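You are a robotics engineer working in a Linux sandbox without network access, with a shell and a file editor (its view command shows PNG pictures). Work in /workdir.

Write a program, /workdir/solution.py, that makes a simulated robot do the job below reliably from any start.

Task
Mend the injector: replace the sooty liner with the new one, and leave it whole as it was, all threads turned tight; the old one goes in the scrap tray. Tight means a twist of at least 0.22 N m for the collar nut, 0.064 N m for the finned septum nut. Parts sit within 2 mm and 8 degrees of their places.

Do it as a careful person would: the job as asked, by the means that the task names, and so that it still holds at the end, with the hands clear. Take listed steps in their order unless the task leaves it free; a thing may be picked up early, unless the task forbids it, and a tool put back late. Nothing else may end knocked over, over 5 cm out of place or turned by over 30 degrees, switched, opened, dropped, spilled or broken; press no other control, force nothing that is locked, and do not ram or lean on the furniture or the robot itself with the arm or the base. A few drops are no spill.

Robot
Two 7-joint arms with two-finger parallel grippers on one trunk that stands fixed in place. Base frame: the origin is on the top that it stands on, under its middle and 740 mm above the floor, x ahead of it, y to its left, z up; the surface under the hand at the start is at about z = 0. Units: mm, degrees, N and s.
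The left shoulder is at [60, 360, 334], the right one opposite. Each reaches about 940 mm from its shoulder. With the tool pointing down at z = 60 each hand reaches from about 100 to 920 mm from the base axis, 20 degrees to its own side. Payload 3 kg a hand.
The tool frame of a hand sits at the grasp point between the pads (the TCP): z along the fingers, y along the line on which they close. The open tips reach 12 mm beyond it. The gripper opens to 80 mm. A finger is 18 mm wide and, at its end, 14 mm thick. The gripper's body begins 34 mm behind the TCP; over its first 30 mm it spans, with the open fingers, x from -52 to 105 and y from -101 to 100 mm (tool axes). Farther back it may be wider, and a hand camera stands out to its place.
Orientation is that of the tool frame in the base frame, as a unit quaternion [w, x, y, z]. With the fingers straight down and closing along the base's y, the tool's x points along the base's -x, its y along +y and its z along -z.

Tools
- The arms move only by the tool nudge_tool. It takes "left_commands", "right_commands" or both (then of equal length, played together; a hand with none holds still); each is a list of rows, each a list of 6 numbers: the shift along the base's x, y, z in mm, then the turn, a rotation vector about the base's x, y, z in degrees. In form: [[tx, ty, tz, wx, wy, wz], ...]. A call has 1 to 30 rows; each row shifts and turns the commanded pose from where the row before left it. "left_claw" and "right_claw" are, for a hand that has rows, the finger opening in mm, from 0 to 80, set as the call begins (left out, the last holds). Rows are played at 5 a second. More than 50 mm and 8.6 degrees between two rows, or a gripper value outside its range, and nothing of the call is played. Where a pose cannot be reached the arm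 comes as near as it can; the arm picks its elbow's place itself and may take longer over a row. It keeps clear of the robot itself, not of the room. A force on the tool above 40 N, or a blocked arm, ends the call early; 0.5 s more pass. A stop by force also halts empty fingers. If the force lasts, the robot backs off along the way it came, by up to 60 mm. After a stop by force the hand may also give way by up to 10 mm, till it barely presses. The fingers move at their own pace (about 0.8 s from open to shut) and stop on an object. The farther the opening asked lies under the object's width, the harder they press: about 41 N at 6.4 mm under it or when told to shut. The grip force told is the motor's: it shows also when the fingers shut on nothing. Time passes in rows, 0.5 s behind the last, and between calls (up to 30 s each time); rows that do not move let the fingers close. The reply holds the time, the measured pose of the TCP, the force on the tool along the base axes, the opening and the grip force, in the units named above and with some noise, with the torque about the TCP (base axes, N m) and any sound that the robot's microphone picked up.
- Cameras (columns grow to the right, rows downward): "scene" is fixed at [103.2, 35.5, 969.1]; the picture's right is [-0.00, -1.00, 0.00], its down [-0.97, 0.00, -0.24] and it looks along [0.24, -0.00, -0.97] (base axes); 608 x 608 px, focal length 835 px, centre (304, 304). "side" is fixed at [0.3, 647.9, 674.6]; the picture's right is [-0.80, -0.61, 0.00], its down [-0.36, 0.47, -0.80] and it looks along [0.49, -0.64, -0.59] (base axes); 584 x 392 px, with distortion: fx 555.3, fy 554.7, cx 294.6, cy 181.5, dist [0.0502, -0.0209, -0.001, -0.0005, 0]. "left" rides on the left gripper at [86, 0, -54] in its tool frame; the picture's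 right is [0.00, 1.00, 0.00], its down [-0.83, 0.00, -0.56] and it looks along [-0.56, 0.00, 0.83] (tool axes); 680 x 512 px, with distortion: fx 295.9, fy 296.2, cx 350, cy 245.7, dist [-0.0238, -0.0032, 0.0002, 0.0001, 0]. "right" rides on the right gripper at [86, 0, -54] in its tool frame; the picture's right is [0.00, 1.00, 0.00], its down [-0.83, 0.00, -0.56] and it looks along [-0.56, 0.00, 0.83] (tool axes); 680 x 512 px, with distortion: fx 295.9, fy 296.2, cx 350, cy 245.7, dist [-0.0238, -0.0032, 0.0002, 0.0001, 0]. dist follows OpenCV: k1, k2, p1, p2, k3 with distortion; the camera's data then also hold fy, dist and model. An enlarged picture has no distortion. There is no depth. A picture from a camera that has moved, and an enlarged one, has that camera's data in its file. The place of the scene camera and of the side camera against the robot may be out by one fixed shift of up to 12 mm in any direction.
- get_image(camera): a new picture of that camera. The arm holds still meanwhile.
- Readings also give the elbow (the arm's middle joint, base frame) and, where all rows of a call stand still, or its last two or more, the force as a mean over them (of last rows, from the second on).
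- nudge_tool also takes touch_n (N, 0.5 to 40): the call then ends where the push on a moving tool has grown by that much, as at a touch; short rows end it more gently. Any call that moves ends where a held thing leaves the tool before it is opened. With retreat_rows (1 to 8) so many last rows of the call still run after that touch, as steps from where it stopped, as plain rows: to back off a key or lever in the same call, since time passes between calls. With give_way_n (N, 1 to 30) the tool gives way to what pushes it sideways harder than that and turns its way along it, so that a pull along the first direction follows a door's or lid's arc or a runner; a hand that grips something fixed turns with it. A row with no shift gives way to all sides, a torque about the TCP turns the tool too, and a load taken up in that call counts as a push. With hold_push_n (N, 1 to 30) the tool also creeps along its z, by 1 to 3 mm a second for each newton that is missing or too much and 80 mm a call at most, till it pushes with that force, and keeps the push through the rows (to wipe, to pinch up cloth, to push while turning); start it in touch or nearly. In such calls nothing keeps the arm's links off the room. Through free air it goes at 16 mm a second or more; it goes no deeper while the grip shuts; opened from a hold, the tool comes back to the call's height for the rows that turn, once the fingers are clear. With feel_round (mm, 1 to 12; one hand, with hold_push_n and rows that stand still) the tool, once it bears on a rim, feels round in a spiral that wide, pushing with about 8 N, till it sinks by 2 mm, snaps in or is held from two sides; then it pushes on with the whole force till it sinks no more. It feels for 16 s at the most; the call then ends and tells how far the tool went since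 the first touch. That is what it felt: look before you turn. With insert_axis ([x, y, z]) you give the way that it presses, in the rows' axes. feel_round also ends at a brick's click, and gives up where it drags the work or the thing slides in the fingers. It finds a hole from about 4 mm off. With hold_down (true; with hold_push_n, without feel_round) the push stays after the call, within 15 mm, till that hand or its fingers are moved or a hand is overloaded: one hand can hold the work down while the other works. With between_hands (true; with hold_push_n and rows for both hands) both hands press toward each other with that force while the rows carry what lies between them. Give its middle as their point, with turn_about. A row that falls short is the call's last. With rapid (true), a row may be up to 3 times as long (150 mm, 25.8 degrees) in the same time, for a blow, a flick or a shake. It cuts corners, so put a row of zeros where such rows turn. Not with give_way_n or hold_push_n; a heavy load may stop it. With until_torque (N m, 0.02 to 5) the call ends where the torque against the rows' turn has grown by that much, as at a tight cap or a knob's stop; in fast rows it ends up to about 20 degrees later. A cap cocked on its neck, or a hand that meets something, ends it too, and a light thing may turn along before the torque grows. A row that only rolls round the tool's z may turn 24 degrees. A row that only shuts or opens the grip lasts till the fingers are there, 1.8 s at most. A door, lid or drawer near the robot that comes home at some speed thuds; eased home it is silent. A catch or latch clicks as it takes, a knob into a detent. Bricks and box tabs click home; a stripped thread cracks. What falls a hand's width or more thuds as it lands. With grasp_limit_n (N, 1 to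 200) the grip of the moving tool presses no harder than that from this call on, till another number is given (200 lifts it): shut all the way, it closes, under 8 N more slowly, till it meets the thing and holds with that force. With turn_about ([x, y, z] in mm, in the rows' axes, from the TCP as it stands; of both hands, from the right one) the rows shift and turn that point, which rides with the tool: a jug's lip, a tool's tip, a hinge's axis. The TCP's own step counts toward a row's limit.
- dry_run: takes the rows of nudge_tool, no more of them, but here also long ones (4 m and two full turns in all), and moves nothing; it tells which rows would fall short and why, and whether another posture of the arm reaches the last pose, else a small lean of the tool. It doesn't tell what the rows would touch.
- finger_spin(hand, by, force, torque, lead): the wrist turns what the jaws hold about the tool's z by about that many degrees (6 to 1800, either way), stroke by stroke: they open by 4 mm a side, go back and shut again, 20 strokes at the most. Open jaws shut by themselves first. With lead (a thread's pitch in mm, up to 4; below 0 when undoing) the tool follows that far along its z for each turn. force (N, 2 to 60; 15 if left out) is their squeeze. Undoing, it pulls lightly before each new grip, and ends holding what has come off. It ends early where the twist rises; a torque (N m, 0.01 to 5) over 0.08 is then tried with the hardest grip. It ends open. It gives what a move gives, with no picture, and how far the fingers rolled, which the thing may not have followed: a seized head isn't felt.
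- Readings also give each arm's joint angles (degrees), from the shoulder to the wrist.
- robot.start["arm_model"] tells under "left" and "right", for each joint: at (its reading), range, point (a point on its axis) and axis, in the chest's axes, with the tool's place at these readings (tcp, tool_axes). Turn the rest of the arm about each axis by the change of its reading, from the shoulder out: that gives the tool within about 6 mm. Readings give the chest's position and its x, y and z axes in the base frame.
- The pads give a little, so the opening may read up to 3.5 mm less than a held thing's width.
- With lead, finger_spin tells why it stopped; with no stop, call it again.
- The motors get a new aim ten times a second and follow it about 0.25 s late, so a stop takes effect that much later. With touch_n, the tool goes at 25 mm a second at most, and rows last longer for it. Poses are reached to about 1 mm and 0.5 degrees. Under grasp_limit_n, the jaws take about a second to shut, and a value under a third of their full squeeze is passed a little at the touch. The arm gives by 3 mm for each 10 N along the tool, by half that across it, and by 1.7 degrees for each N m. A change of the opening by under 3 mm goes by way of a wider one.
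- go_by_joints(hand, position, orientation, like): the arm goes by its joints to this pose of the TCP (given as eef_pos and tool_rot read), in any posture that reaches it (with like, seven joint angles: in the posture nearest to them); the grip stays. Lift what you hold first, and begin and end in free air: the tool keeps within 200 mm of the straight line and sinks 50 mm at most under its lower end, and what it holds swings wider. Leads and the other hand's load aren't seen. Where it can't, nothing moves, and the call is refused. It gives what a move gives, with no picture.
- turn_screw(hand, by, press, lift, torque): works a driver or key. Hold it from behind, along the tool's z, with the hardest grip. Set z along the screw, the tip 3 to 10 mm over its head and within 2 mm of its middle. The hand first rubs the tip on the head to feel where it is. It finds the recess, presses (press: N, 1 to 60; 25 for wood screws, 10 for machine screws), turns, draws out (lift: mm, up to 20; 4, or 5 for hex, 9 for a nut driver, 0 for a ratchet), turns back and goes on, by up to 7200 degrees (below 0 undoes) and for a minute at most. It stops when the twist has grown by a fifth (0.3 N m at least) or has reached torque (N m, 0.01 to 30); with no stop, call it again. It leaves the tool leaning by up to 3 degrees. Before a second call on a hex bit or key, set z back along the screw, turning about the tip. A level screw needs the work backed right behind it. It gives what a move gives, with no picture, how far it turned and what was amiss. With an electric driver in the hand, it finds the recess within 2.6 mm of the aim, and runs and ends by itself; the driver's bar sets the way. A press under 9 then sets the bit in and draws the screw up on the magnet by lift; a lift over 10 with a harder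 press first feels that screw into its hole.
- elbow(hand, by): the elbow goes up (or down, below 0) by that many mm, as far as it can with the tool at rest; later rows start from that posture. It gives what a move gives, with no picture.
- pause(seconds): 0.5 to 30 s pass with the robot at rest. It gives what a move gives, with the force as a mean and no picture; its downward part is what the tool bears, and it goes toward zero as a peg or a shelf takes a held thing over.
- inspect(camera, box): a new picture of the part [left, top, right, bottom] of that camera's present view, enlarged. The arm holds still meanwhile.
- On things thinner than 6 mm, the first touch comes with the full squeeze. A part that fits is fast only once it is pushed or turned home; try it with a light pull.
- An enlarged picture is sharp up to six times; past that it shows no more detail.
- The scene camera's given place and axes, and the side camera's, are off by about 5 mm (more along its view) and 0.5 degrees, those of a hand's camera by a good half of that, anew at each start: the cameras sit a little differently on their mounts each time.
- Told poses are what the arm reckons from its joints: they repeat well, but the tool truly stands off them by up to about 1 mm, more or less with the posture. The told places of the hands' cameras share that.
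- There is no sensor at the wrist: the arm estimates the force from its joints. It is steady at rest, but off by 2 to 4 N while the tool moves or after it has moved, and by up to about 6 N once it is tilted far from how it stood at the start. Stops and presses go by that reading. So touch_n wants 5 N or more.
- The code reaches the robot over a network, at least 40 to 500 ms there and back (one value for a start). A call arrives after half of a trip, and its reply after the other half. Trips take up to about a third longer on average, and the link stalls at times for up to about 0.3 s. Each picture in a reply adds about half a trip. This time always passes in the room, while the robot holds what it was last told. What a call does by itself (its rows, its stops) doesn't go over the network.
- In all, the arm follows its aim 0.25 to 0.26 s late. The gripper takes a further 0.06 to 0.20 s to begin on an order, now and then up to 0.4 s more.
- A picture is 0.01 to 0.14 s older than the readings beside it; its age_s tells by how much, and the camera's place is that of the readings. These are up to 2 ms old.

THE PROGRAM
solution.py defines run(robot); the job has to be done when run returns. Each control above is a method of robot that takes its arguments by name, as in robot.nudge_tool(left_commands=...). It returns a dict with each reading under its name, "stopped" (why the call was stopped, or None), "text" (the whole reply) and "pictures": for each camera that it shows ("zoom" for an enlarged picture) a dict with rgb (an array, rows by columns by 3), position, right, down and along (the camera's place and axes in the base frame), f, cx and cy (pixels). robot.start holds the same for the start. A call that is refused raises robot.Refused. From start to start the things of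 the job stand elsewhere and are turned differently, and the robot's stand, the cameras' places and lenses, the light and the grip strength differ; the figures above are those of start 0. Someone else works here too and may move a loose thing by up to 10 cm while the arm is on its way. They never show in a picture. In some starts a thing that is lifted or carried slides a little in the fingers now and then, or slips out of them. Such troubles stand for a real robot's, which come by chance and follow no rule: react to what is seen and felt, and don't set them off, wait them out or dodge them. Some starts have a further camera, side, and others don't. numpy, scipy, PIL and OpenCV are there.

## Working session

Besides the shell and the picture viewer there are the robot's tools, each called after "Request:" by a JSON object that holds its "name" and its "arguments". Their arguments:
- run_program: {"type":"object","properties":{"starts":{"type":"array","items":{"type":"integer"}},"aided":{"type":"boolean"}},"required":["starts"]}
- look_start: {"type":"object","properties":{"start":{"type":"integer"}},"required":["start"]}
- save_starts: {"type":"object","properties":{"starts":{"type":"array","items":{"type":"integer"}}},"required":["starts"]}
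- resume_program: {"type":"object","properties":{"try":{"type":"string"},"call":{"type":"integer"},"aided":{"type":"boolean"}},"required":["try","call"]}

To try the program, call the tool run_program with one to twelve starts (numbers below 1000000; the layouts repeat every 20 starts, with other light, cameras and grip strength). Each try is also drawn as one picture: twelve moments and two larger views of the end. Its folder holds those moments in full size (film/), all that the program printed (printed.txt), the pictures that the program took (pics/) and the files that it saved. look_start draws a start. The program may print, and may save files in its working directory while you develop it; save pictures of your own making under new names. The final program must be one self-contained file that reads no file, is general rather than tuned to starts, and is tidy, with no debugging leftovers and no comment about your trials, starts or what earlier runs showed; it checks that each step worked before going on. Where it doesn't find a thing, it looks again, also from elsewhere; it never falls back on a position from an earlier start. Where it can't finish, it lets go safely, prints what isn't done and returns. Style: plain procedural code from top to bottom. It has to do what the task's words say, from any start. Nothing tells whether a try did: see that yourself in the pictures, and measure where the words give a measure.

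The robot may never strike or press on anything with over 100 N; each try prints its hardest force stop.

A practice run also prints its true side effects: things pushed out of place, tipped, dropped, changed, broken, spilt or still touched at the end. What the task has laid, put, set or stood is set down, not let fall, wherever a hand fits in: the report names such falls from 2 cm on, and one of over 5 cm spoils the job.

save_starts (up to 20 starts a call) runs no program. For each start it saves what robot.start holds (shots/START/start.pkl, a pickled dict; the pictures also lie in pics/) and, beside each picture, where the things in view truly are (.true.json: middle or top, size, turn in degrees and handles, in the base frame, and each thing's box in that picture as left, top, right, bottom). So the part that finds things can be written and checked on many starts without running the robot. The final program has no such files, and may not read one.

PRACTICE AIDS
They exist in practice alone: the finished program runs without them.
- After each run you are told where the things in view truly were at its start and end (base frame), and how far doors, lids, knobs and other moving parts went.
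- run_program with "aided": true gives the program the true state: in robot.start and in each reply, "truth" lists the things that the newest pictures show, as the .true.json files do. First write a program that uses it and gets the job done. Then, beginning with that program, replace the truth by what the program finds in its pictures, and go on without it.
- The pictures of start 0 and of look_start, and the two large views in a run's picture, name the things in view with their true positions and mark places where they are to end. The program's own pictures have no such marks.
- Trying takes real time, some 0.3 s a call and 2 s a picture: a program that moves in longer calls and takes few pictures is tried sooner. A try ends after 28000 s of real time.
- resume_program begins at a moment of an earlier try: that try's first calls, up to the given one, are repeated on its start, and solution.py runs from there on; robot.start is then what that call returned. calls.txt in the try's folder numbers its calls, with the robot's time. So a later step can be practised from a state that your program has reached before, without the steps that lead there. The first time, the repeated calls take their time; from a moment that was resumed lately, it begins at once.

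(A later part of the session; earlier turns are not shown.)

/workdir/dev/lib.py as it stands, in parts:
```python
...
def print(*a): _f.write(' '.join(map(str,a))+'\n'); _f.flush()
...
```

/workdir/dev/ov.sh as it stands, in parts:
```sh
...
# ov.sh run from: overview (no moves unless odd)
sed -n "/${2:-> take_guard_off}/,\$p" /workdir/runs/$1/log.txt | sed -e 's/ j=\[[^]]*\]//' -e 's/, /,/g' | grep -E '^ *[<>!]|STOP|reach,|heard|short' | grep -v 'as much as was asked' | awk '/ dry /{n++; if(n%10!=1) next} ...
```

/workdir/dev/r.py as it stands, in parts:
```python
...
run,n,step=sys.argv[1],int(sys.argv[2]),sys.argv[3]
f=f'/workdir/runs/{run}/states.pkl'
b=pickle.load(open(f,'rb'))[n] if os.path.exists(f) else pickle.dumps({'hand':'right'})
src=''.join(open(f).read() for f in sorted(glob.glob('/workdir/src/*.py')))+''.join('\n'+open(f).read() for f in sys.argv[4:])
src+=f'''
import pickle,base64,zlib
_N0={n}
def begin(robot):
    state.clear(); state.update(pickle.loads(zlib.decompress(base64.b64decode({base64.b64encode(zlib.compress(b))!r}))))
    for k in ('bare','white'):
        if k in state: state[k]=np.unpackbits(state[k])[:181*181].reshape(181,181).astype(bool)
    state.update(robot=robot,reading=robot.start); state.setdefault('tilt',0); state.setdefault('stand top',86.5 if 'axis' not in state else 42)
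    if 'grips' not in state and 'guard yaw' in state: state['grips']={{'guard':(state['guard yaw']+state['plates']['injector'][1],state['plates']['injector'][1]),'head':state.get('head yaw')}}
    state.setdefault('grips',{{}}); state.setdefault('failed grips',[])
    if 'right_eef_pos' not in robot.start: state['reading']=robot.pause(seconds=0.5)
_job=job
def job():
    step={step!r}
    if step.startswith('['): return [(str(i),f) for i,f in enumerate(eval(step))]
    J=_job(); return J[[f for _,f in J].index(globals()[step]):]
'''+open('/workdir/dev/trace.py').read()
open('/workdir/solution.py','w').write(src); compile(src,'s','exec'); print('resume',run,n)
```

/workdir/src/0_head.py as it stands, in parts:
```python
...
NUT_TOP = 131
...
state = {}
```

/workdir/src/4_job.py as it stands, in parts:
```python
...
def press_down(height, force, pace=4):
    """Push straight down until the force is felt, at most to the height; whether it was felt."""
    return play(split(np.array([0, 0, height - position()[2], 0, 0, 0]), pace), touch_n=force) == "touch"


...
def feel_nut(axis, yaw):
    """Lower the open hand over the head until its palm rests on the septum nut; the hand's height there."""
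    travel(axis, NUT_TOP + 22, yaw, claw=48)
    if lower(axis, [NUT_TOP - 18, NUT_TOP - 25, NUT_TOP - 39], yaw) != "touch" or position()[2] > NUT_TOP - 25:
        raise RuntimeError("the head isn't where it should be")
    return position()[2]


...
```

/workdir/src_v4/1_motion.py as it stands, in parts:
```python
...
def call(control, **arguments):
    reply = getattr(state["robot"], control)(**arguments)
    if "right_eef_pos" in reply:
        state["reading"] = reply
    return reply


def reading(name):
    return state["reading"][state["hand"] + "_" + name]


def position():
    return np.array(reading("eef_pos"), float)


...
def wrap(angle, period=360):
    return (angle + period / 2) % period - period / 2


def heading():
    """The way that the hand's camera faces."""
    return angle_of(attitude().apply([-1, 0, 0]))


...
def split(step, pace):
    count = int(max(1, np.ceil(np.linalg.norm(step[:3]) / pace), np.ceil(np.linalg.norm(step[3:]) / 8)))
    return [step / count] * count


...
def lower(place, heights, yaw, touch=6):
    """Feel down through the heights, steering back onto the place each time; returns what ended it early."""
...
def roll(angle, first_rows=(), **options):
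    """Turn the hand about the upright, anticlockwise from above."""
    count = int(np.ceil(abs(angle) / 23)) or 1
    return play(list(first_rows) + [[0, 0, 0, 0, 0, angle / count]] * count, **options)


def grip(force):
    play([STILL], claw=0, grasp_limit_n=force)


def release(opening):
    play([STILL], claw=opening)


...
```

Request:
{"name": "run_program", "arguments": {"starts": [616,613,606,612,611,615,600,607,609,617,603,619]}}

```text
start 616: the program ran to its end; ended at 389 s after 255 calls; force stops 0; side effects: none; picture: runs/038_start616/film.png
truly, at the start (base frame, mm): injector base middle [181.0, 70.0, 42.0], turned -95.0 degrees; liner middle [148.0, 222.0, 47.0], turned -103.0 degrees; collar nut middle [181.0, 70.0, 83.0], turned -95.0 degrees; finned septum nut middle [181.0, 70.0, 123.0], turned -95.0 degrees; heat guard middle [181.0, 70.0, 77.0], turned -95.0 degrees; scrap tray top [127.0, -110.0, 4.0], turned -88.0 degrees; injector leaflet middle [405.0, 26.0, 133.0], turned -94.0 degrees; green wipes box middle [430.0, 435.0, 40.0], turned -82.0 degrees; purple glove carton middle [430.0, -335.0, 35.0], turned -96.0 degrees
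truly, at the end (base frame, mm): injector base middle [181.0, 69.0, 42.0], turned -96.0 degrees; liner middle [182.0, 69.0, 61.0], turned -111.0 degrees; collar nut middle [181.0, 69.0, 83.0], turned -95.0 degrees; finned septum nut middle [182.0, 69.0, 123.0], turned -97.0 degrees; heat guard middle [181.0, 69.0, 77.0], turned -95.0 degrees; scrap tray top [127.0, -113.0, 4.0], turned -88.0 degrees; injector leaflet middle [405.0, 26.0, 133.0], turned -94.0 degrees; new liner stand middle [139.0, 224.0, 21.0], turned -103.0 degrees; scrap tray middle [127.0, -113.0, 11.0], turned -88.0 degrees; green wipes box middle [430.0, 435.0, 40.0], turned -82.0 degrees
The injector is mended.

start 613: the program ran to its end; ended at 474 s after 245 calls; force stops 0; side effects: none; picture: runs/038_start613/film.png
truly, at the start (base frame, mm): injector base middle [206.0, -20.0, 42.0], turned -105.0 degrees; liner middle [248.0, 140.0, 47.0], turned -90.0 degrees; collar nut middle [206.0, -20.0, 83.0], turned -105.0 degrees; finned septum nut middle [206.0, -20.0, 123.0], turned -105.0 degrees; heat guard middle [206.0, -20.0, 77.0], turned -105.0 degrees; scrap tray top [249.0, -274.0, 4.0], turned -104.0 degrees; injector leaflet middle [493.0, -63.0, 133.0], turned -88.0 degrees; purple glove carton middle [530.0, -435.0, 35.0], turned -96.0 degrees; green wipes box middle [530.0, 335.0, 40.0], turned -82.0 degrees; new liner stand middle [240.0, 140.0, 21.0], turned -90.0 degrees; scrap tray middle [249.0, -274.0, 11.0], turned -104.0 degrees
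truly, at the end (base frame, mm): injector base middle [205.0, -20.0, 42.0], turned -106.0 degrees; liner middle [205.0, -21.0, 61.0], turned -131.0 degrees; collar nut middle [205.0, -20.0, 83.0], turned -110.0 degrees; finned septum nut middle [205.0, -21.0, 123.0], turned -106.0 degrees; heat guard middle [205.0, -20.0, 77.0], turned -106.0 degrees; sooty liner middle [247.0, -274.0, 8.0], turned -23.0 degrees; scrap tray top [248.0, -275.0, 4.0], turned -104.0 degrees; new liner stand middle [239.0, 140.0, 21.0], turned -90.0 degrees; injector leaflet middle [493.0, -63.0, 133.0], turned -88.0 degrees; scrap tray middle [248.0, -275.0, 11.0], turned -104.0 degrees; green wipes box middle [530.0, 335.0, 40.0], turned -82.0 degrees
The injector is mended.

start 606: the program ran to its end; ended at 408 s after 246 calls; force stops 0; side effects: none; picture: runs/038_start606/film.png
truly, at the start (base frame, mm): injector base middle [248.0, 70.0, 42.0], turned -128.0 degrees; liner middle [198.0, 240.0, 47.0], turned -90.0 degrees; finned septum nut middle [248.0, 70.0, 123.0], turned -128.0 degrees; heat guard middle [248.0, 70.0, 77.0], turned -128.0 degrees; scrap tray top [203.0, -150.0, 4.0], turned -86.0 degrees; injector leaflet middle [464.0, 57.0, 133.0], turned -87.0 degrees; green wipes box middle [480.0, 435.0, 40.0], turned -82.0 degrees; purple glove carton middle [480.0, -335.0, 35.0], turned -96.0 degrees
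truly, at the end (base frame, mm): injector base middle [249.0, 70.0, 42.0], turned -128.0 degrees; liner middle [249.0, 69.0, 61.0], turned -166.0 degrees; collar nut middle [249.0, 70.0, 83.0], turned -111.0 degrees; finned septum nut middle [249.0, 69.0, 123.0], turned -128.0 degrees; heat guard middle [249.0, 70.0, 77.0], turned -128.0 degrees; sooty liner middle [205.0, -151.0, 8.0], turned -146.0 degrees; scrap tray top [204.0, -152.0, 4.0], turned -85.0 degrees; injector leaflet middle [464.0, 57.0, 133.0], turned -87.0 degrees; new liner stand middle [190.0, 240.0, 21.0], turned -90.0 degrees; scrap tray middle [204.0, -152.0, 11.0], turned -85.0 degrees; green wipes box middle [480.0, 435.0, 40.0], turned -82.0 degrees; centrifuge stop key middle [352.0, 854.0, 166.0], slid to -0.0 (shut 0.0, open 2.0)
truly, parts that move: centrifuge stop key slides from 0 (shut) to 2 (open) mm: -0 at the start, -0 to -0 on the way, -0 at the end
The injector is mended.

start 612: the program ran to its end; ended at 355 s after 243 calls; force stops 0; side effects: none; picture: runs/038_start612/film.png
truly, at the start (base frame, mm): injector base middle [341.0, -44.0, 42.0], turned -97.0 degrees; liner middle [301.0, 110.0, 47.0], turned -89.0 degrees; injector head middle [341.0, -44.0, 102.0], turned -97.0 degrees; collar nut middle [341.0, -44.0, 83.0], turned -97.0 degrees; finned septum nut middle [341.0, -44.0, 123.0], turned -97.0 degrees; heat guard middle [341.0, -44.0, 77.0], turned -97.0 degrees; scrap tray top [305.0, -269.0, 4.0], turned -81.0 degrees; injector leaflet middle [570.0, -112.0, 133.0], turned -93.0 degrees; scrap tray middle [305.0, -269.0, 11.0], turned -81.0 degrees; purple glove carton middle [580.0, -435.0, 35.0], turned -96.0 degrees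; green wipes box middle [580.0, 335.0, 40.0], turned -82.0 degrees; new liner stand middle [293.0, 110.0, 21.0], turned -89.0 degrees; white mailer right inner wall middle [270.0, -482.0, -98.0], turned to 0.0 degrees (shut 90.0, open 0.0)
truly, at the end (base frame, mm): injector base middle [340.0, -44.0, 42.0], turned -97.0 degrees; collar nut middle [340.0, -44.0, 83.0], turned -96.0 degrees; finned septum nut middle [341.0, -44.0, 123.0], turned -98.0 degrees; heat guard middle [340.0, -44.0, 77.0], turned -97.0 degrees; scrap tray top [305.0, -270.0, 4.0], turned -81.0 degrees; injector leaflet middle [570.0, -112.0, 133.0], turned -93.0 degrees; new liner stand middle [293.0, 110.0, 21.0], turned -89.0 degrees; scrap tray middle [305.0, -270.0, 11.0], turned -81.0 degrees; centrifuge lid middle [598.0, 850.0, 328.0], turned to -0.0 degrees (shut 0.0, open 98.0); green wipes box middle [580.0, 335.0, 40.0], turned -82.0 degrees
truly, parts that move: white mailer right inner wall turns from 90 (shut) to 0 (open) degrees: 0 at the start, 0 to 0 on the way, 0 at the end; centrifuge lid turns from 0 (shut) to 98 (open) degrees: -0 at the start, -0 to -0 on the way, -0 at the end
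The injector is mended.

start 611: the program ran to its end; ended at 369 s after 243 calls; force stops 1, the hardest at 77 N; side effects: none; picture: runs/038_start611/film.png
truly, at the start (base frame, mm): injector base middle [198.0, -42.0, 42.0], turned -123.0 degrees; liner middle [234.0, 130.0, 47.0], turned -91.0 degrees; collar nut middle [198.0, -42.0, 83.0], turned -123.0 degrees; finned septum nut middle [198.0, -42.0, 123.0], turned -123.0 degrees; heat guard middle [198.0, -42.0, 77.0], turned -123.0 degrees; scrap tray top [234.0, -248.0, 4.0], turned -79.0 degrees; injector leaflet middle [502.0, -107.0, 133.0], turned -84.0 degrees; purple glove carton middle [530.0, -435.0, 35.0], turned -96.0 degrees; green wipes box middle [530.0, 335.0, 40.0], turned -82.0 degrees
truly, at the end (base frame, mm): injector base middle [197.0, -43.0, 42.0], turned -123.0 degrees; liner middle [198.0, -43.0, 61.0], turned -98.0 degrees; injector head middle [198.0, -43.0, 102.0], turned -124.0 degrees; collar nut middle [197.0, -43.0, 83.0], turned -108.0 degrees; finned septum nut middle [198.0, -43.0, 123.0], turned -124.0 degrees; heat guard middle [197.0, -43.0, 77.0], turned -122.0 degrees; sooty liner middle [233.0, -250.0, 8.0], turned -179.0 degrees; scrap tray top [233.0, -250.0, 4.0], turned -79.0 degrees; new liner stand middle [226.0, 130.0, 21.0], turned -91.0 degrees; scrap tray middle [233.0, -250.0, 11.0], turned -79.0 degrees; injector leaflet middle [502.0, -107.0, 133.0], turned -84.0 degrees; green wipes box middle [530.0, 335.0, 40.0], turned -82.0 degrees
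The injector is mended.

start 615: the program ran to its end; ended at 421 s after 243 calls; force stops 0; side effects: none; picture: runs/038_start615/film.png
truly, at the start (base frame, mm): injector base middle [323.0, -70.0, 42.0], turned -99.0 degrees; liner middle [288.0, 123.0, 47.0], turned -79.0 degrees; collar nut middle [323.0, -70.0, 83.0], turned -99.0 degrees; finned septum nut middle [323.0, -70.0, 123.0], turned -99.0 degrees; heat guard middle [323.0, -70.0, 77.0], turned -99.0 degrees; scrap tray top [291.0, -289.0, 4.0], turned -73.0 degrees; injector leaflet middle [560.0, -93.0, 133.0], turned -94.0 degrees; purple glove carton middle [580.0, -435.0, 35.0], turned -96.0 degrees; scrap tray middle [291.0, -289.0, 11.0], turned -73.0 degrees; green wipes box middle [580.0, 335.0, 40.0], turned -82.0 degrees
truly, at the end (base frame, mm): injector base middle [324.0, -70.0, 42.0], turned -99.0 degrees; liner middle [324.0, -70.0, 61.0], turned -99.0 degrees; collar nut middle [324.0, -70.0, 83.0], turned -92.0 degrees; finned septum nut middle [324.0, -70.0, 123.0], turned -100.0 degrees; heat guard middle [324.0, -70.0, 77.0], turned -100.0 degrees; scrap tray top [291.0, -291.0, 4.0], turned -73.0 degrees; injector leaflet middle [560.0, -93.0, 133.0], turned -94.0 degrees; new liner stand middle [280.0, 121.0, 21.0], turned -79.0 degrees; scrap tray middle [291.0, -291.0, 11.0], turned -73.0 degrees; green wipes box middle [580.0, 335.0, 40.0], turned -82.0 degrees
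The injector is mended.

start 600: the program ran to its end; ended at 428 s after 252 calls; force stops 0; side effects: none; picture: runs/038_start600/film.png
truly, at the start (base frame, mm): injector base middle [385.0, 111.0, 42.0], turned -110.0 degrees; liner middle [348.0, 290.0, 47.0], turned -90.0 degrees; collar nut middle [385.0, 111.0, 83.0], turned -110.0 degrees; finned septum nut middle [385.0, 111.0, 123.0], turned -110.0 degrees; heat guard middle [385.0, 111.0, 77.0], turned -110.0 degrees; scrap tray top [327.0, -129.0, 4.0], turned -74.0 degrees; green wipes box middle [630.0, 485.0, 40.0], turned -82.0 degrees; injector leaflet middle [601.0, 98.0, 133.0], turned -83.0 degrees; purple glove carton middle [630.0, -285.0, 35.0], turned -96.0 degrees; new liner stand middle [340.0, 290.0, 21.0], turned -90.0 degrees; scrap tray middle [327.0, -129.0, 11.0], turned -74.0 degrees
truly, at the end (base frame, mm): injector base middle [384.0, 111.0, 42.0], turned -110.0 degrees; liner middle [385.0, 112.0, 61.0], turned -103.0 degrees; collar nut middle [384.0, 111.0, 83.0], turned -100.0 degrees; finned septum nut middle [384.0, 112.0, 123.0], turned -111.0 degrees; heat guard middle [384.0, 111.0, 77.0], turned -111.0 degrees; scrap tray top [328.0, -130.0, 4.0], turned -74.0 degrees; injector leaflet middle [601.0, 98.0, 133.0], turned -83.0 degrees; new liner stand middle [340.0, 290.0, 21.0], turned -90.0 degrees; scrap tray middle [328.0, -130.0, 11.0], turned -74.0 degrees; green wipes box middle [630.0, 485.0, 40.0], turned -82.0 degrees
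The injector is mended.

start 607: the program ran to its end; ended at 383 s after 243 calls; force stops 0; side effects: none; picture: runs/038_start607/film.png
truly, at the start (base frame, mm): injector base middle [327.0, 115.0, 42.0], turned -118.0 degrees; liner middle [304.0, 278.0, 47.0], turned -88.0 degrees; collar nut middle [327.0, 115.0, 83.0], turned -118.0 degrees; finned septum nut middle [327.0, 115.0, 123.0], turned -118.0 degrees; heat guard middle [327.0, 115.0, 77.0], turned -118.0 degrees; scrap tray top [287.0, -90.0, 4.0], turned -80.0 degrees; injector leaflet middle [555.0, 99.0, 133.0], turned -95.0 degrees; purple glove carton middle [580.0, -285.0, 35.0], turned -96.0 degrees; green wipes box middle [580.0, 485.0, 40.0], turned -82.0 degrees
truly, at the end (base frame, mm): injector base middle [327.0, 115.0, 42.0], turned -118.0 degrees; liner middle [328.0, 115.0, 61.0], turned -97.0 degrees; collar nut middle [327.0, 115.0, 83.0], turned -109.0 degrees; finned septum nut middle [328.0, 116.0, 123.0], turned -118.0 degrees; heat guard middle [327.0, 115.0, 77.0], turned -118.0 degrees; sooty liner middle [288.0, -87.0, 8.0], turned 0.0 degrees; scrap tray top [288.0, -92.0, 4.0], turned -80.0 degrees; injector leaflet middle [555.0, 99.0, 133.0], turned -95.0 degrees; new liner stand middle [296.0, 277.0, 21.0], turned -88.0 degrees; scrap tray middle [288.0, -92.0, 11.0], turned -80.0 degrees; green wipes box middle [580.0, 485.0, 40.0], turned -82.0 degrees
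The injector is mended.

start 609: the program ran to its end; ended at 360 s after 243 calls; force stops 0; side effects: none; picture: runs/038_start609/film.png
truly, at the start (base frame, mm): injector base middle [320.0, 96.0, 42.0], turned -111.0 degrees; liner middle [335.0, 274.0, 47.0], turned -93.0 degrees; collar nut middle [320.0, 96.0, 83.0], turned -111.0 degrees; finned septum nut middle [320.0, 96.0, 123.0], turned -111.0 degrees; heat guard middle [320.0, 96.0, 77.0], turned -111.0 degrees; scrap tray top [342.0, -89.0, 4.0], turned -88.0 degrees; purple glove carton middle [630.0, -285.0, 35.0], turned -96.0 degrees; injector leaflet middle [591.0, 158.0, 133.0], turned -93.0 degrees; green wipes box middle [630.0, 485.0, 40.0], turned -82.0 degrees; new liner stand middle [327.0, 275.0, 21.0], turned -93.0 degrees; scrap tray middle [342.0, -89.0, 11.0], turned -88.0 degrees
truly, at the end (base frame, mm): injector base middle [320.0, 95.0, 42.0], turned -112.0 degrees; liner middle [320.0, 95.0, 61.0], turned -100.0 degrees; collar nut middle [320.0, 95.0, 83.0], turned -117.0 degrees; finned septum nut middle [321.0, 95.0, 123.0], turned -113.0 degrees; heat guard middle [320.0, 95.0, 77.0], turned -111.0 degrees; sooty liner middle [342.0, -85.0, 8.0], turned -1.0 degrees; scrap tray top [342.0, -91.0, 4.0], turned -88.0 degrees; new liner stand middle [327.0, 275.0, 21.0], turned -93.0 degrees; scrap tray middle [342.0, -91.0, 11.0], turned -88.0 degrees; injector leaflet middle [591.0, 158.0, 133.0], turned -93.0 degrees; green wipes box middle [630.0, 485.0, 40.0], turned -82.0 degrees
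The injector is mended.

start 617: the program ran to its end; ended at 379 s after 243 calls; force stops 0; side effects: none; picture: runs/038_start617/film.png
truly, at the start (base frame, mm): injector base middle [330.0, 76.0, 42.0], turned -133.0 degrees; liner middle [299.0, 273.0, 47.0], turned -79.0 degrees; collar nut middle [330.0, 76.0, 83.0], turned -133.0 degrees; finned septum nut middle [330.0, 76.0, 123.0], turned -133.0 degrees; heat guard middle [330.0, 76.0, 77.0], turned -133.0 degrees; scrap tray top [297.0, -117.0, 4.0], turned -100.0 degrees; green wipes box middle [580.0, 485.0, 40.0], turned -82.0 degrees; injector leaflet middle [563.0, 153.0, 133.0], turned -93.0 degrees; purple glove carton middle [580.0, -285.0, 35.0], turned -96.0 degrees; new liner stand middle [291.0, 271.0, 21.0], turned -79.0 degrees
truly, at the end (base frame, mm): injector base middle [329.0, 76.0, 42.0], turned -133.0 degrees; liner middle [330.0, 76.0, 61.0], turned -92.0 degrees; collar nut middle [329.0, 76.0, 83.0], turned -113.0 degrees; finned septum nut middle [330.0, 75.0, 123.0], turned -134.0 degrees; heat guard middle [329.0, 76.0, 77.0], turned -132.0 degrees; sooty liner middle [297.0, -114.0, 8.0], turned -180.0 degrees; scrap tray top [298.0, -120.0, 4.0], turned -100.0 degrees; injector leaflet middle [563.0, 153.0, 133.0], turned -93.0 degrees; scrap tray middle [298.0, -120.0, 11.0], turned -100.0 degrees; new liner stand middle [292.0, 271.0, 21.0], turned -80.0 degrees; green wipes box middle [580.0, 485.0, 40.0], turned -82.0 degrees
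The injector is mended.

start 603: the program ran to its end; ended at 384 s after 243 calls; force stops 0; side effects: none; picture: runs/038_start603/film.png
truly, at the start (base frame, mm): injector base middle [334.0, 61.0, 42.0], turned -94.0 degrees; liner middle [229.0, 225.0, 47.0], turned -90.0 degrees; collar nut middle [334.0, 61.0, 83.0], turned -94.0 degrees; finned septum nut middle [334.0, 61.0, 123.0], turned -94.0 degrees; heat guard middle [334.0, 61.0, 77.0], turned -94.0 degrees; scrap tray top [239.0, -138.0, 4.0], turned -121.0 degrees; injector leaflet middle [520.0, 3.0, 133.0], turned -86.0 degrees; purple glove carton middle [530.0, -335.0, 35.0], turned -96.0 degrees; green wipes box middle [530.0, 435.0, 40.0], turned -82.0 degrees; new liner stand middle [221.0, 225.0, 21.0], turned -90.0 degrees; scrap tray middle [239.0, -138.0, 11.0], turned -121.0 degrees
truly, at the end (base frame, mm): injector base middle [334.0, 60.0, 42.0], turned -94.0 degrees; liner middle [334.0, 60.0, 61.0], turned -111.0 degrees; collar nut middle [334.0, 60.0, 83.0], turned -83.0 degrees; finned septum nut middle [334.0, 60.0, 123.0], turned -96.0 degrees; heat guard middle [334.0, 60.0, 77.0], turned -95.0 degrees; sooty liner middle [241.0, -136.0, 8.0], turned -34.0 degrees; scrap tray top [238.0, -140.0, 4.0], turned -121.0 degrees; injector leaflet middle [520.0, 3.0, 133.0], turned -86.0 degrees; new liner stand middle [221.0, 224.0, 21.0], turned -90.0 degrees; scrap tray middle [238.0, -140.0, 11.0], turned -121.0 degrees; green wipes box middle [530.0, 435.0, 40.0], turned -82.0 degrees; centrifuge stop key middle [401.0, 854.0, 166.0], slid to -0.0 (shut 0.0, open 2.0)
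truly, parts that move: centrifuge stop key slides from 0 (shut) to 2 (open) mm: -0 at the start, -0 to -0 on the way, -0 at the end
The injector is mended.

start 619: the program ran to its end; ended at 410 s after 243 calls; force stops 0; side effects: none; picture: runs/038_start619/film.png
truly, at the start (base frame, mm): injector base middle [380.0, 42.0, 42.0], turned -94.0 degrees; liner middle [331.0, 214.0, 47.0], turned -89.0 degrees; collar nut middle [380.0, 42.0, 83.0], turned -94.0 degrees; finned septum nut middle [380.0, 42.0, 123.0], turned -94.0 degrees; heat guard middle [380.0, 42.0, 77.0], turned -94.0 degrees; scrap tray top [305.0, -124.0, 4.0], turned -109.0 degrees; green wipes box middle [630.0, 435.0, 40.0], turned -82.0 degrees; injector leaflet middle [600.0, 63.0, 133.0], turned -84.0 degrees; purple glove carton middle [630.0, -335.0, 35.0], turned -96.0 degrees; new liner stand middle [323.0, 214.0, 21.0], turned -89.0 degrees; scrap tray middle [305.0, -124.0, 11.0], turned -109.0 degrees
truly, at the end (base frame, mm): injector base middle [380.0, 42.0, 42.0], turned -94.0 degrees; liner middle [380.0, 42.0, 61.0], turned -103.0 degrees; collar nut middle [380.0, 42.0, 83.0], turned -97.0 degrees; finned septum nut middle [380.0, 42.0, 123.0], turned -95.0 degrees; heat guard middle [380.0, 42.0, 77.0], turned -95.0 degrees; sooty liner middle [307.0, -121.0, 8.0], turned -23.0 degrees; scrap tray top [304.0, -125.0, 4.0], turned -109.0 degrees; injector leaflet middle [600.0, 63.0, 133.0], turned -84.0 degrees; scrap tray middle [304.0, -125.0, 11.0], turned -109.0 degrees; new liner stand middle [323.0, 214.0, 21.0], turned -89.0 degrees; green wipes box middle [630.0, 435.0, 40.0], turned -82.0 degrees
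The injector is mended.
```

```bash
cd /workdir; for s in 617 606 611 609 613 612; do echo == $s; grep -A9 "> spun_tight.* 540" runs/038_start$s/log.txt | sed -e 's/ j=\[[^]]*\]//' -e 's/, /,/g' | grep -E "'by'|claw': 0|-25.0" | cut -c1-260; grep -A4 "> stroke .* -70 -30 45" runs/038_start$s/log.txt | sed -e 's/ j=\[[^]]*\]//' -e 's/, /,/g' | grep "claw': 0" | cut -c1-200; done; grep -n -B6 -A6 "STOP:.*over\|STOP:.*above\|STOP:.*40" runs/038_start611/log.txt | sed -e 's/, /,/g' | cut -c1-250 | head -40; cat runs/038_start611/printed.txt | tail -5
```

```text
== 617
  #201 t=313.3 r [0,0,0,0]{'hand': 'right','by': 540,'force': 26,'torque': 0.3,'lead': 1.3} -> p=[329.3,76.0,100.3] y=82.7 F=[0.7,-0.2,1.0] Tz=-0.09 o=50.4 g=0.0 STOP:t the wrist rose to the torque asked for ['fingers rolled: 164.0','strokes: 4','stopped: the 
  #203 t=315.4 r [0.0,0.0,0.0,0.0]{'grasp_limit_n': 30,'claw': 0} -> p=[329.3,76.0,100.3] y=78.2 F=[0.4,-0.4,0.9] Tz=-0.02 o=32.7 g=29.1  
  #204 t=316.5 r [0.0,0.0,0.0,-25.0] -> p=[329.4,76.1,100.3] y=53.3 F=[0.5,0.6,1.3] Tz=0.15 o=32.4 g=29.0  
  #51 t=65.1 r [0.0,0.0,0.0,0.0]{'grasp_limit_n': 45,'claw': 0} -> p=[330.4,75.6,98.6] y=-11.6 F=[0.6,-0.4,1.3] Tz=0.07 o=33.4 g=28.8  
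== 606
  #204 t=337.5 r [0,0,0,0]{'hand': 'right','by': 540,'force': 26,'torque': 0.3,'lead': 1.3} -> p=[248.2,69.9,99.2] y=146.2 F=[-0.5,-1.3,0.2] Tz=0.17 o=50.7 g=0.1 STOP:t the wrist rose to the torque asked for ['fingers rolled: 173.0','strokes: 4','stopped: the 
  #206 t=340.4 r [0.0,0.0,0.0,0.0]{'grasp_limit_n': 30,'claw': 0} -> p=[248.2,69.6,99.3] y=86.0 F=[0.0,-1.2,-0.9] Tz=0.05 o=32.4 g=29.6  
  #207 t=341.5 r [0.0,0.0,0.0,-25.0] -> p=[248.1,69.7,99.1] y=61.1 F=[0.7,-1.2,-0.4] Tz=0.03 o=33.1 g=31.3  
  #51 t=69.4 r [0.0,0.0,0.0,0.0]{'grasp_limit_n': 45,'claw': 0} -> p=[249.8,69.9,98.0] y=-3.8 F=[0.4,0.0,-0.5] Tz=0.03 o=33.1 g=36.9  
== 611
  #201 t=306.4 r [0,0,0,0]{'hand': 'right','by': 540,'force': 26,'torque': 0.3,'lead': 1.3} -> p=[197.3,-43.6,99.1] y=147.4 F=[-0.6,-1.2,1.0] Tz=0.14 o=50.7 g=0.0 STOP:t the wrist rose to the torque asked for ['fingers rolled: 174.0','strokes: 4','stopped: the
  #203 t=309.0 r [0.0,0.0,0.0,0.0]{'grasp_limit_n': 30,'claw': 0} -> p=[196.8,-43.7,99.3] y=86.4 F=[-1.1,-1.9,0.8] Tz=0.26 o=32.7 g=28.0  
  #204 t=310.0 r [0.0,0.0,0.0,-25.0] -> p=[196.8,-43.5,99.3] y=61.2 F=[-1.3,-1.6,-0.2] Tz=0.2 o=32.9 g=28.6  
  #51 t=62.8 r [0.0,0.0,0.0,0.0]{'grasp_limit_n': 45,'claw': 0} -> p=[197.8,-43.2,98.0] y=-3.8 F=[-1.1,0.0,1.4] Tz=0.01 o=33.2 g=35.6  
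== 609
  #201 t=299.1 r [0,0,0,0]{'hand': 'right','by': 540,'force': 26,'torque': 0.3,'lead': 1.3} -> p=[320.1,95.1,98.5] y=83.7 F=[-0.2,0.6,-3.5] Tz=0.03 o=50.5 g=0.1 STOP:t the wrist rose to the torque asked for ['fingers rolled: 164.0','strokes: 4','stopped: the t
  #203 t=301.0 r [0.0,0.0,0.0,0.0]{'grasp_limit_n': 30,'claw': 0} -> p=[320.1,95.1,98.5] y=80.3 F=[0.1,0.7,-0.5] Tz=0.19 o=32.7 g=31.6  
  #204 t=302.0 r [0.0,0.0,0.0,-25.0] -> p=[320.1,95.1,98.4] y=55.3 F=[0.9,1.6,-0.8] Tz=0.07 o=33.0 g=32.0  
  #51 t=58.5 r [0.0,0.0,0.0,0.0]{'grasp_limit_n': 45,'claw': 0} -> p=[320.6,95.1,98.5] y=-9.8 F=[0.9,2.2,-0.4] Tz=0.03 o=32.7 g=31.9  
== 613
  #203 t=392.8 r [0,0,0,0]{'hand': 'right','by': 540,'force': 26,'torque': 0.3,'lead': 1.3} -> p=[206.5,-20.2,100.7] y=176.3 F=[-0.8,-0.6,-0.6] Tz=-0.07 o=50.4 g=0.1 STOP:t the wrist rose to the torque asked for ['fingers rolled: 138.0','strokes: 4','stopped: 
  #205 t=396.7 r [0.0,0.0,0.0,0.0]{'grasp_limit_n': 30,'claw': 0} -> p=[206.1,-20.5,100.3] y=87.2 F=[-1.6,0.6,-0.5] Tz=0.01 o=32.5 g=32.2  
  #206 t=398.1 r [0.0,0.0,0.0,-25.0] -> p=[206.5,-19.8,100.8] y=62.1 F=[-0.3,1.4,0.3] Tz=-0.11 o=32.8 g=31.9  
  #51 t=85.2 r [0.0,0.0,0.0,0.0]{'grasp_limit_n': 45,'claw': 0} -> p=[204.6,-20.1,98.3] y=-2.6 F=[-0.3,-3.6,-0.6] Tz=-0.07 o=32.5 g=31.8  
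== 612
  #201 t=293.9 r [0,0,0,0]{'hand': 'right','by': 540,'force': 26,'torque': 0.3,'lead': 1.3} -> p=[341.2,-43.7,100.5] y=100.0 F=[0.8,-1.2,0.5] Tz=-0.17 o=50.4 g=0.2 STOP:t the wrist rose to the torque asked for ['fingers rolled: 124.0','strokes: 4','stopped: th
  #203 t=296.3 r [0.0,0.0,0.0,0.0]{'grasp_limit_n': 30,'claw': 0} -> p=[341.3,-44.0,100.5] y=68.7 F=[0.8,-1.1,-0.6] Tz=0.04 o=32.4 g=27.1  
  #204 t=297.2 r [0.0,0.0,0.0,-25.0] -> p=[341.3,-44.1,100.5] y=43.4 F=[0.8,-1.2,0.1] Tz=-0.21 o=32.7 g=27.8  
  #51 t=60.4 r [0.0,0.0,0.0,0.0]{'grasp_limit_n': 45,'claw': 0} -> p=[340.8,-44.0,98.5] y=-21.7 F=[0.2,-3.0,-0.1] Tz=-0.09 o=32.4 g=35.3  
The injector is mended.
```

```bash
cd /workdir && grep -n "STOP" runs/038_start611/log.txt | grep -v "as much as was asked" | sed -e 's/, /,/g' | cut -c1-330; tail -25 runs/038_start611/log.txt | sed -e 's/ j=\[[^]]*\]//' -e 's/, /,/g' | cut -c1-230; cat > dev/x7.py <<'EOF'

def yaws(tag):
    r=state['robot'].get_image(camera='right')
    T={t['name']:t for t in r['truth']}
    b=T['injector base']['yaw']
    print(tag,'base',b,'rel',[round(wrap(T[n]['yaw']-b)) for n in('injector head','collar nut','finned septum nut') if n in T])
def st(a,f):
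    grip(f); g=reading('gripper_force'); roll(a); release(44); roll(-a); yaws('%d %.1fN'%(a,g))
def x7():
    yaws('start'); y=heading()
    for f in (12,15,18,21,24): st(15,f)
    st(20,30)
    for f in (8,8,8,12,16,20,24,30,30,40): st(-25,f)
    st(45,40)
    for tq in (0.15,0.22,0.28):
        r=call('finger_spin',hand='right',by=70,force=26,torque=tq,lead=1.3); release(44); roll(wrap(y-heading()))
        yaws('spin %.2f %s'%(tq,(r['stopped'] or '')[:50]))
EOF
python3 dev/r.py 038_start617 205 '[x7]' dev/x7.py
```

```text
79:  #48 t=58.9 r [-0.6,-0.2,-13.9,-0.1]{'touch_n': 6} -> p=[198.1,-41.8,96.8] y=66.8 j=[3,-3,66,166,7,15,-5] F=[-2.9,0.8,4.5] Tz=0.08 o=48.5 g=0.0 STOP:row 3 (right hand): the force on the tool passed its limit at 77 N (the reading 
310:  #201 t=306.4 r [0,0,0,0]{'hand': 'right','by': 540,'force': 26,'torque': 0.3,'lead': 1.3} -> p=[197.3,-43.6,99.1] y=147.4 j=[38,-2,30,166,4,16,-84] F=[-0.6,-1.2,1.0] Tz=0.14 o=50.7 g=0.0 STOP:t the wrist rose to the torque asked for ['fingers rolled: 174.0','strokes: 4','stopped: the twist at the wrist rose to the torque a
321:  #208 t=325.9 r [0,0,0,0]{'hand': 'right','by': 720,'force': 8,'torque': 0.1,'lead': 1.0} -> p=[198.1,-43.1,125.7] y=83.4 j=[40,-9,30,166,12,22,-25] F=[-2.2,-1.4,0.7] Tz=0.02 o=45.4 g=0.1 STOP:t the wrist rose to the torque asked for ['fingers rolled: 1.0','strokes: 2','stopped: the twist at the wrist rose to the torque ask
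  #226 t=349.7 r [-104.1,67.2,0.5,43.6] -> p=[216.2,-2.7,216.0] y=66.3 F=[-0.7,-1.6,-0.5] Tz=0.13 o=50.5 g=21.0  
  #227 pic35 right [0,0,680,512]
  < find_plate view injector [198.0,-44.0] 150 = ([198.0,-43.0],57.00)
  #228 pic36 right [267,88,437,216]
  < find_opening view nut [198.0,-43.0] 131 15 = [197.79,-44.25]
  #229 t=351.2 r [-18.4,-41.5,0.0,0.2] -> p=[197.7,-44.5,216.1] y=66.7 F=[-0.9,-0.8,0.5] Tz=0.08 o=50.5 g=21.7  
  > enter [197.79,-44.25] 66.51 195 10
   #230 t=352.4 r [0.1,0.3,-14.1,-0.2]{'touch_n': 6} -> p=[197.8,-43.5,201.8] y=66.7 F=[-2.0,-1.3,0.4] Tz=0.19 o=50.5 g=21.5  
   #231 t=353.2 r [-0.0,-0.7,-3.8,-0.2]{'touch_n': 6} -> p=[198.2,-44.3,198.2] y=66.2 F=[-1.5,-0.1,1.6] Tz=0.14 o=50.5 g=21.3  
   #232 t=354.4 r [-0.4,0.1,-13.2,0.3]{'touch_n': 6} -> p=[197.9,-44.2,185.3] y=66.7 F=[-2.5,-0.2,0.7] Tz=0.1 o=50.5 g=20.9  
  < enter = True
  #233 t=359.4 r [0.0,0.0,-87.3,0.0]{'touch_n': 14} -> p=[197.4,-44.1,104.7] y=66.7 F=[-2.9,-1.9,2.2] Tz=0.17 o=50.5 g=21.8 STOP:row 22 (right hand): the force on the tool changed by as much as was asked; the 
 #234 t=360.4 r [0.0,0.0,0.0,0.0]{'claw': 80} -> p=[197.4,-44.1,104.6] y=66.7 F=[-1.2,-1.3,0.9] Tz=0.14 o=79.6 g=0.1  
 #235 t=361.6 r [0.0,0.0,86.4,0.0] -> p=[197.5,-44.5,190.6] y=66.7 F=[-1.7,0.1,-0.7] Tz=0.07 o=79.6 g=0.1  
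 #236 t=362.5 r [12.5,29.0,0.4,-0.3] -> p=[210.7,-15.5,191.4] y=66.2 F=[-1.4,-3.0,0.4] Tz=0.25 o=79.6 g=0.0  
 #237 pic37 right [0,0,680,512]
 < find_plate view injector [198.0,-43.0] 150 = ([197.0,-45.0],57.00)
 #238 pic38 right [258,127,446,268]
 < find_opening view nut [197.0,-45.0] 131 15 = [197.89,-44.27]
 #239 pic39 right [0,0,680,512]
 < guard_shows view [197.89,-44.27] = True
 #240 t=364.2 r [-12.8,-28.8,-38.4,0.2]{'claw': 38} -> p=[197.2,-44.2,153.0] y=66.5 F=[0.3,-0.4,0.1] Tz=0.1 o=55.1 g=0.1  
 #241 t=365.8 r [0.7,-0.1,-24.0,-0.1]{'touch_n': 6} -> p=[197.3,-44.1,128.7] y=66.6 F=[-0.8,-1.3,1.2] Tz=0.2 o=38.0 g=0.0  
 #242 t=367.2 r [0.0,0.0,-10.7,0.0]{'touch_n': 16} -> p=[197.3,-43.8,126.5] y=66.6 F=[-1.1,-0.9,1.4] Tz=0.19 o=38.0 g=0.0 STOP:row 4 (right hand): the force on the tool changed by as much as was asked; the  ['heard: snap']
#243 t=369.0 r [0.0,0.0,133.5,0.0] -> p=[197.6,-44.6,260.0] y=66.5 F=[-0.3,-0.5,-0.9] Tz=0.04 o=38.0 g=0.1  
resume 038_start617 205
```

Request:
{"name": "resume_program", "arguments": {"try": "038_start617", "call": 205, "aided": true}}

```text
start 617: the program ran to its end; ended at 456 s after 99 calls; force stops 0; side effects: none; picture: runs/039_start617/film.png
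truly, at the start (base frame, mm): injector base middle [330.0, 76.0, 42.0], turned -133.0 degrees; liner middle [299.0, 273.0, 47.0], turned -79.0 degrees; collar nut middle [330.0, 76.0, 83.0], turned -133.0 degrees; finned septum nut middle [330.0, 76.0, 123.0], turned -133.0 degrees; heat guard middle [330.0, 76.0, 77.0], turned -133.0 degrees; scrap tray top [297.0, -117.0, 4.0], turned -100.0 degrees; green wipes box middle [580.0, 485.0, 40.0], turned -82.0 degrees; injector leaflet middle [563.0, 153.0, 133.0], turned -93.0 degrees; purple glove carton middle [580.0, -285.0, 35.0], turned -96.0 degrees; new liner stand middle [291.0, 271.0, 21.0], turned -79.0 degrees
truly, at the end (base frame, mm): injector base middle [329.0, 76.0, 42.0], turned -133.0 degrees; liner middle [329.0, 76.0, 61.0], turned -93.0 degrees; collar nut middle [329.0, 76.0, 83.0], turned -113.0 degrees; finned septum nut middle [330.0, 75.0, 123.0], turned -134.0 degrees; heat guard middle [410.0, 180.0, 37.0], turned 176.0 degrees; sooty liner middle [297.0, -114.0, 8.0], turned -180.0 degrees; scrap tray top [298.0, -120.0, 4.0], turned -100.0 degrees; injector leaflet middle [563.0, 153.0, 133.0], turned -93.0 degrees; scrap tray middle [298.0, -120.0, 11.0], turned -100.0 degrees; new liner stand middle [292.0, 271.0, 21.0], turned -80.0 degrees; green wipes box middle [580.0, 485.0, 40.0], turned -82.0 degrees
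start base -133.0 rel [0, 20, 0]
15 11.2N base -132.0 rel [-1, 20, -1]
15 14.2N base -132.0 rel [-1, 20, -1]
15 16.6N base -132.0 rel [-1, 21, -1]
15 20.0N base -132.0 rel [-1, 31, -1]
15 23.1N base -132.0 rel [-1, 46, -1]
20 28.5N base -132.0 rel [-1, 66, -1]
-25 6.3N base -132.0 rel [-1, 44, -1]
-25 8.3N base -132.0 rel [-1, 36, -1]
-25 5.6N base -132.0 rel [-1, 33, -1]
-25 11.2N base -132.0 rel [-1, 31, -1]
-25 13.8N base -132.0 rel [-1, 29, -1]
-25 20.0N base -132.0 rel [-1, 26, -1]
-25 22.5N base -132.0 rel [-1, 23, -1]
-25 28.7N base -132.0 rel [-1, 17, -1]
-25 29.2N base -133.0 rel [-1, 17, -1]
-25 28.8N base -133.0 rel [-1, 17, -1]
45 28.9N base -133.0 rel [-1, 63, -1]
spin 0.15 the twist at the wrist rose to the torque asked fo base -133.0 rel [-1, 34, -1]
spin 0.22 the twist at the wrist rose to the torque asked fo base -133.0 rel [-1, 26, -1]
spin 0.28 the twist at the wrist rose to the torque asked fo base -133.0 rel [-1, 20, -1]
The injector is mended.
```

```bash
cd /workdir; grep -H "passed its limit" runs/0{19,2,3}*/log.txt | sed -e 's/ j=\[[^]]*\]//' -e 's/, /,/g' -e 's/runs.//; s/.log.txt//' | cut -c1-250
```

```text
019_start211: #236 t=346.0 r [0.6,-0.2,-35.6,-0.3]{'touch_n': 16} -> p=[195.9,-41.2,126.7] y=67.0 F=[1.1,-1.2,-0.2] Tz=0.04 o=42.6 g=0.1 STOP:row 8 (right hand): the force on the tool passed its limit at 40 N (the reading ['heard: snap']
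029_start511: #117 t=150.9 r [0.0,0.0,-11.8,0.0]{'touch_n': 16} -> p=[197.4,-41.2,126.6] y=66.9 F=[1.0,-0.3,0.9] Tz=-0.02 o=38.0 g=0.1 STOP:row 4 (right hand): the force on the tool passed its limit at 40 N (the reading ['heard: snap']
038_start611:  #48 t=58.9 r [-0.6,-0.2,-13.9,-0.1]{'touch_n': 6} -> p=[198.1,-41.8,96.8] y=66.8 F=[-2.9,0.8,4.5] Tz=0.08 o=48.5 g=0.0 STOP:row 3 (right hand): the force on the tool passed its limit at 77 N (the reading 
```

```bash
cd /workdir && python3 - <<'EOF'
def sub(f,a,b):
    s=open(f).read(); assert s.count(a)==1,(f,a,s.count(a)); open(f,'w').write(s.replace(a,b))
sub('src/4_job.py','''    if lower(axis, [NUT_TOP - 18, NUT_TOP - 25, NUT_TOP - 39], yaw) != "touch" or position()[2] > NUT_TOP - 25:
''','''    if lower(axis, [NUT_TOP - 18, NUT_TOP - 26], yaw) or not press_down(NUT_TOP - 41, 8, pace=1.5):
''')
EOF
python3 - <<'EOF'
import glob,re,collections
C=collections.defaultdict(list); n=0
for f in sorted(glob.glob('/workdir/runs/0[123]*/log.txt')):
    if not re.search(r'/(019|020|021|022|031|032|035|038)_',f): continue
    st=[]
    for l in open(f):
        ind=len(l)-len(l.lstrip()); t=l.strip()
        if t.startswith('>'): st=st[:ind]+[t.split()[1]]
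        elif t.startswith('#'):
            n+='touch_n' in t
            if 'as much as was asked' in t:
                z=float(re.search(r'p=\[.*?, .*?, (.*?)\]',t)[1]); C['/'.join(st[:ind])].append((z,f[14:26]))
print(n)
for k,v in C.items():
    v.sort(); print(k,len(v),[z for z,_ in v[:2]],v[len(v)//2][0],v[-3:])
EOF
```

```text
1846
take_guard_off/park 25 [62.0, 62.2] 64.0 [(64.5, '022_start400'), (64.5, '022_start408'), (79.0, '022_start402')]
take_head_off/feel_nut 48 [96.2, 96.3] 96.8 [(97.3, '022_start413'), (97.5, '038_start613'), (97.7, '021_start309')]
take_head_off/park 23 [45.4, 45.5] 45.9 [(46.7, '019_start218'), (46.7, '022_start407'), (46.8, '022_start402')]
fit_new_liner/put_liner_in 37 [98.4, 98.5] 99.5 [(100.3, '032_start408'), (100.3, '038_start603'), (100.8, '019_start217')]
fit_head/put_head_on 38 [125.3, 125.4] 126.3 [(129.7, '020_start216'), (129.8, '038_start612'), (130.0, '038_start613')]
fit_head/seat_keys/feel_nut 39 [96.3, 96.4] 96.9 [(97.2, '022_start413'), (97.3, '038_start613'), (100.7, '035_start408')]
fit_guard/put_guard_on 33 [103.2, 103.4] 104.3 [(104.9, '019_start217'), (104.9, '022_start413'), (105.0, '038_start607')]
fit_guard 33 [126.0, 126.0] 126.5 [(126.9, '038_start612'), (127.0, '019_start214'), (127.1, '038_start613')]
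fit_head/put_head_on/enter 1 [138.9] 138.9 [(138.9, '019_start217')]
fit_new_liner/put_liner_in/enter 9 [161.3, 161.4] 161.5 [(161.6, '020_start216'), (161.6, '020_start216'), (161.7, '020_start216')]
take_guard_off/park/set_down 14 [63.0, 63.2] 63.9 [(64.4, '038_start606'), (64.5, '032_start408'), (64.5, '038_start607')]
take_head_off/park/set_down 14 [45.2, 45.5] 46.1 [(46.3, '038_start603'), (46.3, '038_start607'), (46.3, '038_start609')]
```

```bash
cd /workdir && for s in 526 529 533 537; do grep -B1 -m1 "^> take_guard_off" runs/030_start$s/log.txt | head -1 | cut -c1-30; done; cat > dev/rm.py <<'EOF'
#!/usr/bin/env python3
# rm.py STEP RUN:CALL ... : one traced program that can resume any of several runs (state chosen by the hand's place)
import sys,pickle,base64,zlib,glob,re
step=sys.argv[1]; S={}
for a in sys.argv[2:]:
    if ':' not in a: continue
    run,n=a.split(':'); n=int(n)
    p=[m for m in re.finditer(r'#(\d+) t=\S+ r .*?-> p=(\[.*?\])',open(f'/workdir/runs/{run}/log.txt').read()) if int(m[1])<=n][-1][2]
    S[tuple(eval(p))]=(n,base64.b64encode(zlib.compress(pickle.load(open(f'/workdir/runs/{run}/states.pkl','rb'))[n])))
src=''.join(open(f).read() for f in sorted(glob.glob('/workdir/src/*.py')))+''.join('\n'+open(f).read() for f in sys.argv[2:] if ':' not in f)
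src+=f'''
import pickle,base64,zlib
_SS={S!r}
def begin(robot):
    r=robot.start if 'right_eef_pos' in robot.start else robot.pause(seconds=0.5)
    n,b=_SS[min(_SS,key=lambda p:np.linalg.norm(np.array(p)-r['right_eef_pos']))]; _N[0]=n
    state.clear(); state.update(pickle.loads(zlib.decompress(base64.b64decode(b))))
    for k in ('bare','white'): state[k]=np.unpackbits(state[k])[:181*181].reshape(181,181).astype(bool)
    state.update(robot=robot,reading=r); state.setdefault('failed grips',[])
_job=job
def job():
    step={step!r}
    if step.startswith('['): return [(str(i),f) for i,f in enumerate(eval(step))]
    J=_job(); return J[[f for _,f in J].index(globals()[step]):]
'''+open('/workdir/dev/trace.py').read()
open('/workdir/solution.py','w').write(src); compile(src,'s','exec'); print(list(S))
EOF
```

```text
#36 t=46.0 r [0.0, 0.0, 0.0, 0
#36 t=39.2 r [0.0, 0.0, 0.0, 0
#36 t=52.5 r [0.0, 0.0, 0.0, 0
#36 t=50.2 r [0.0, 0.0, 0.0, 0
```

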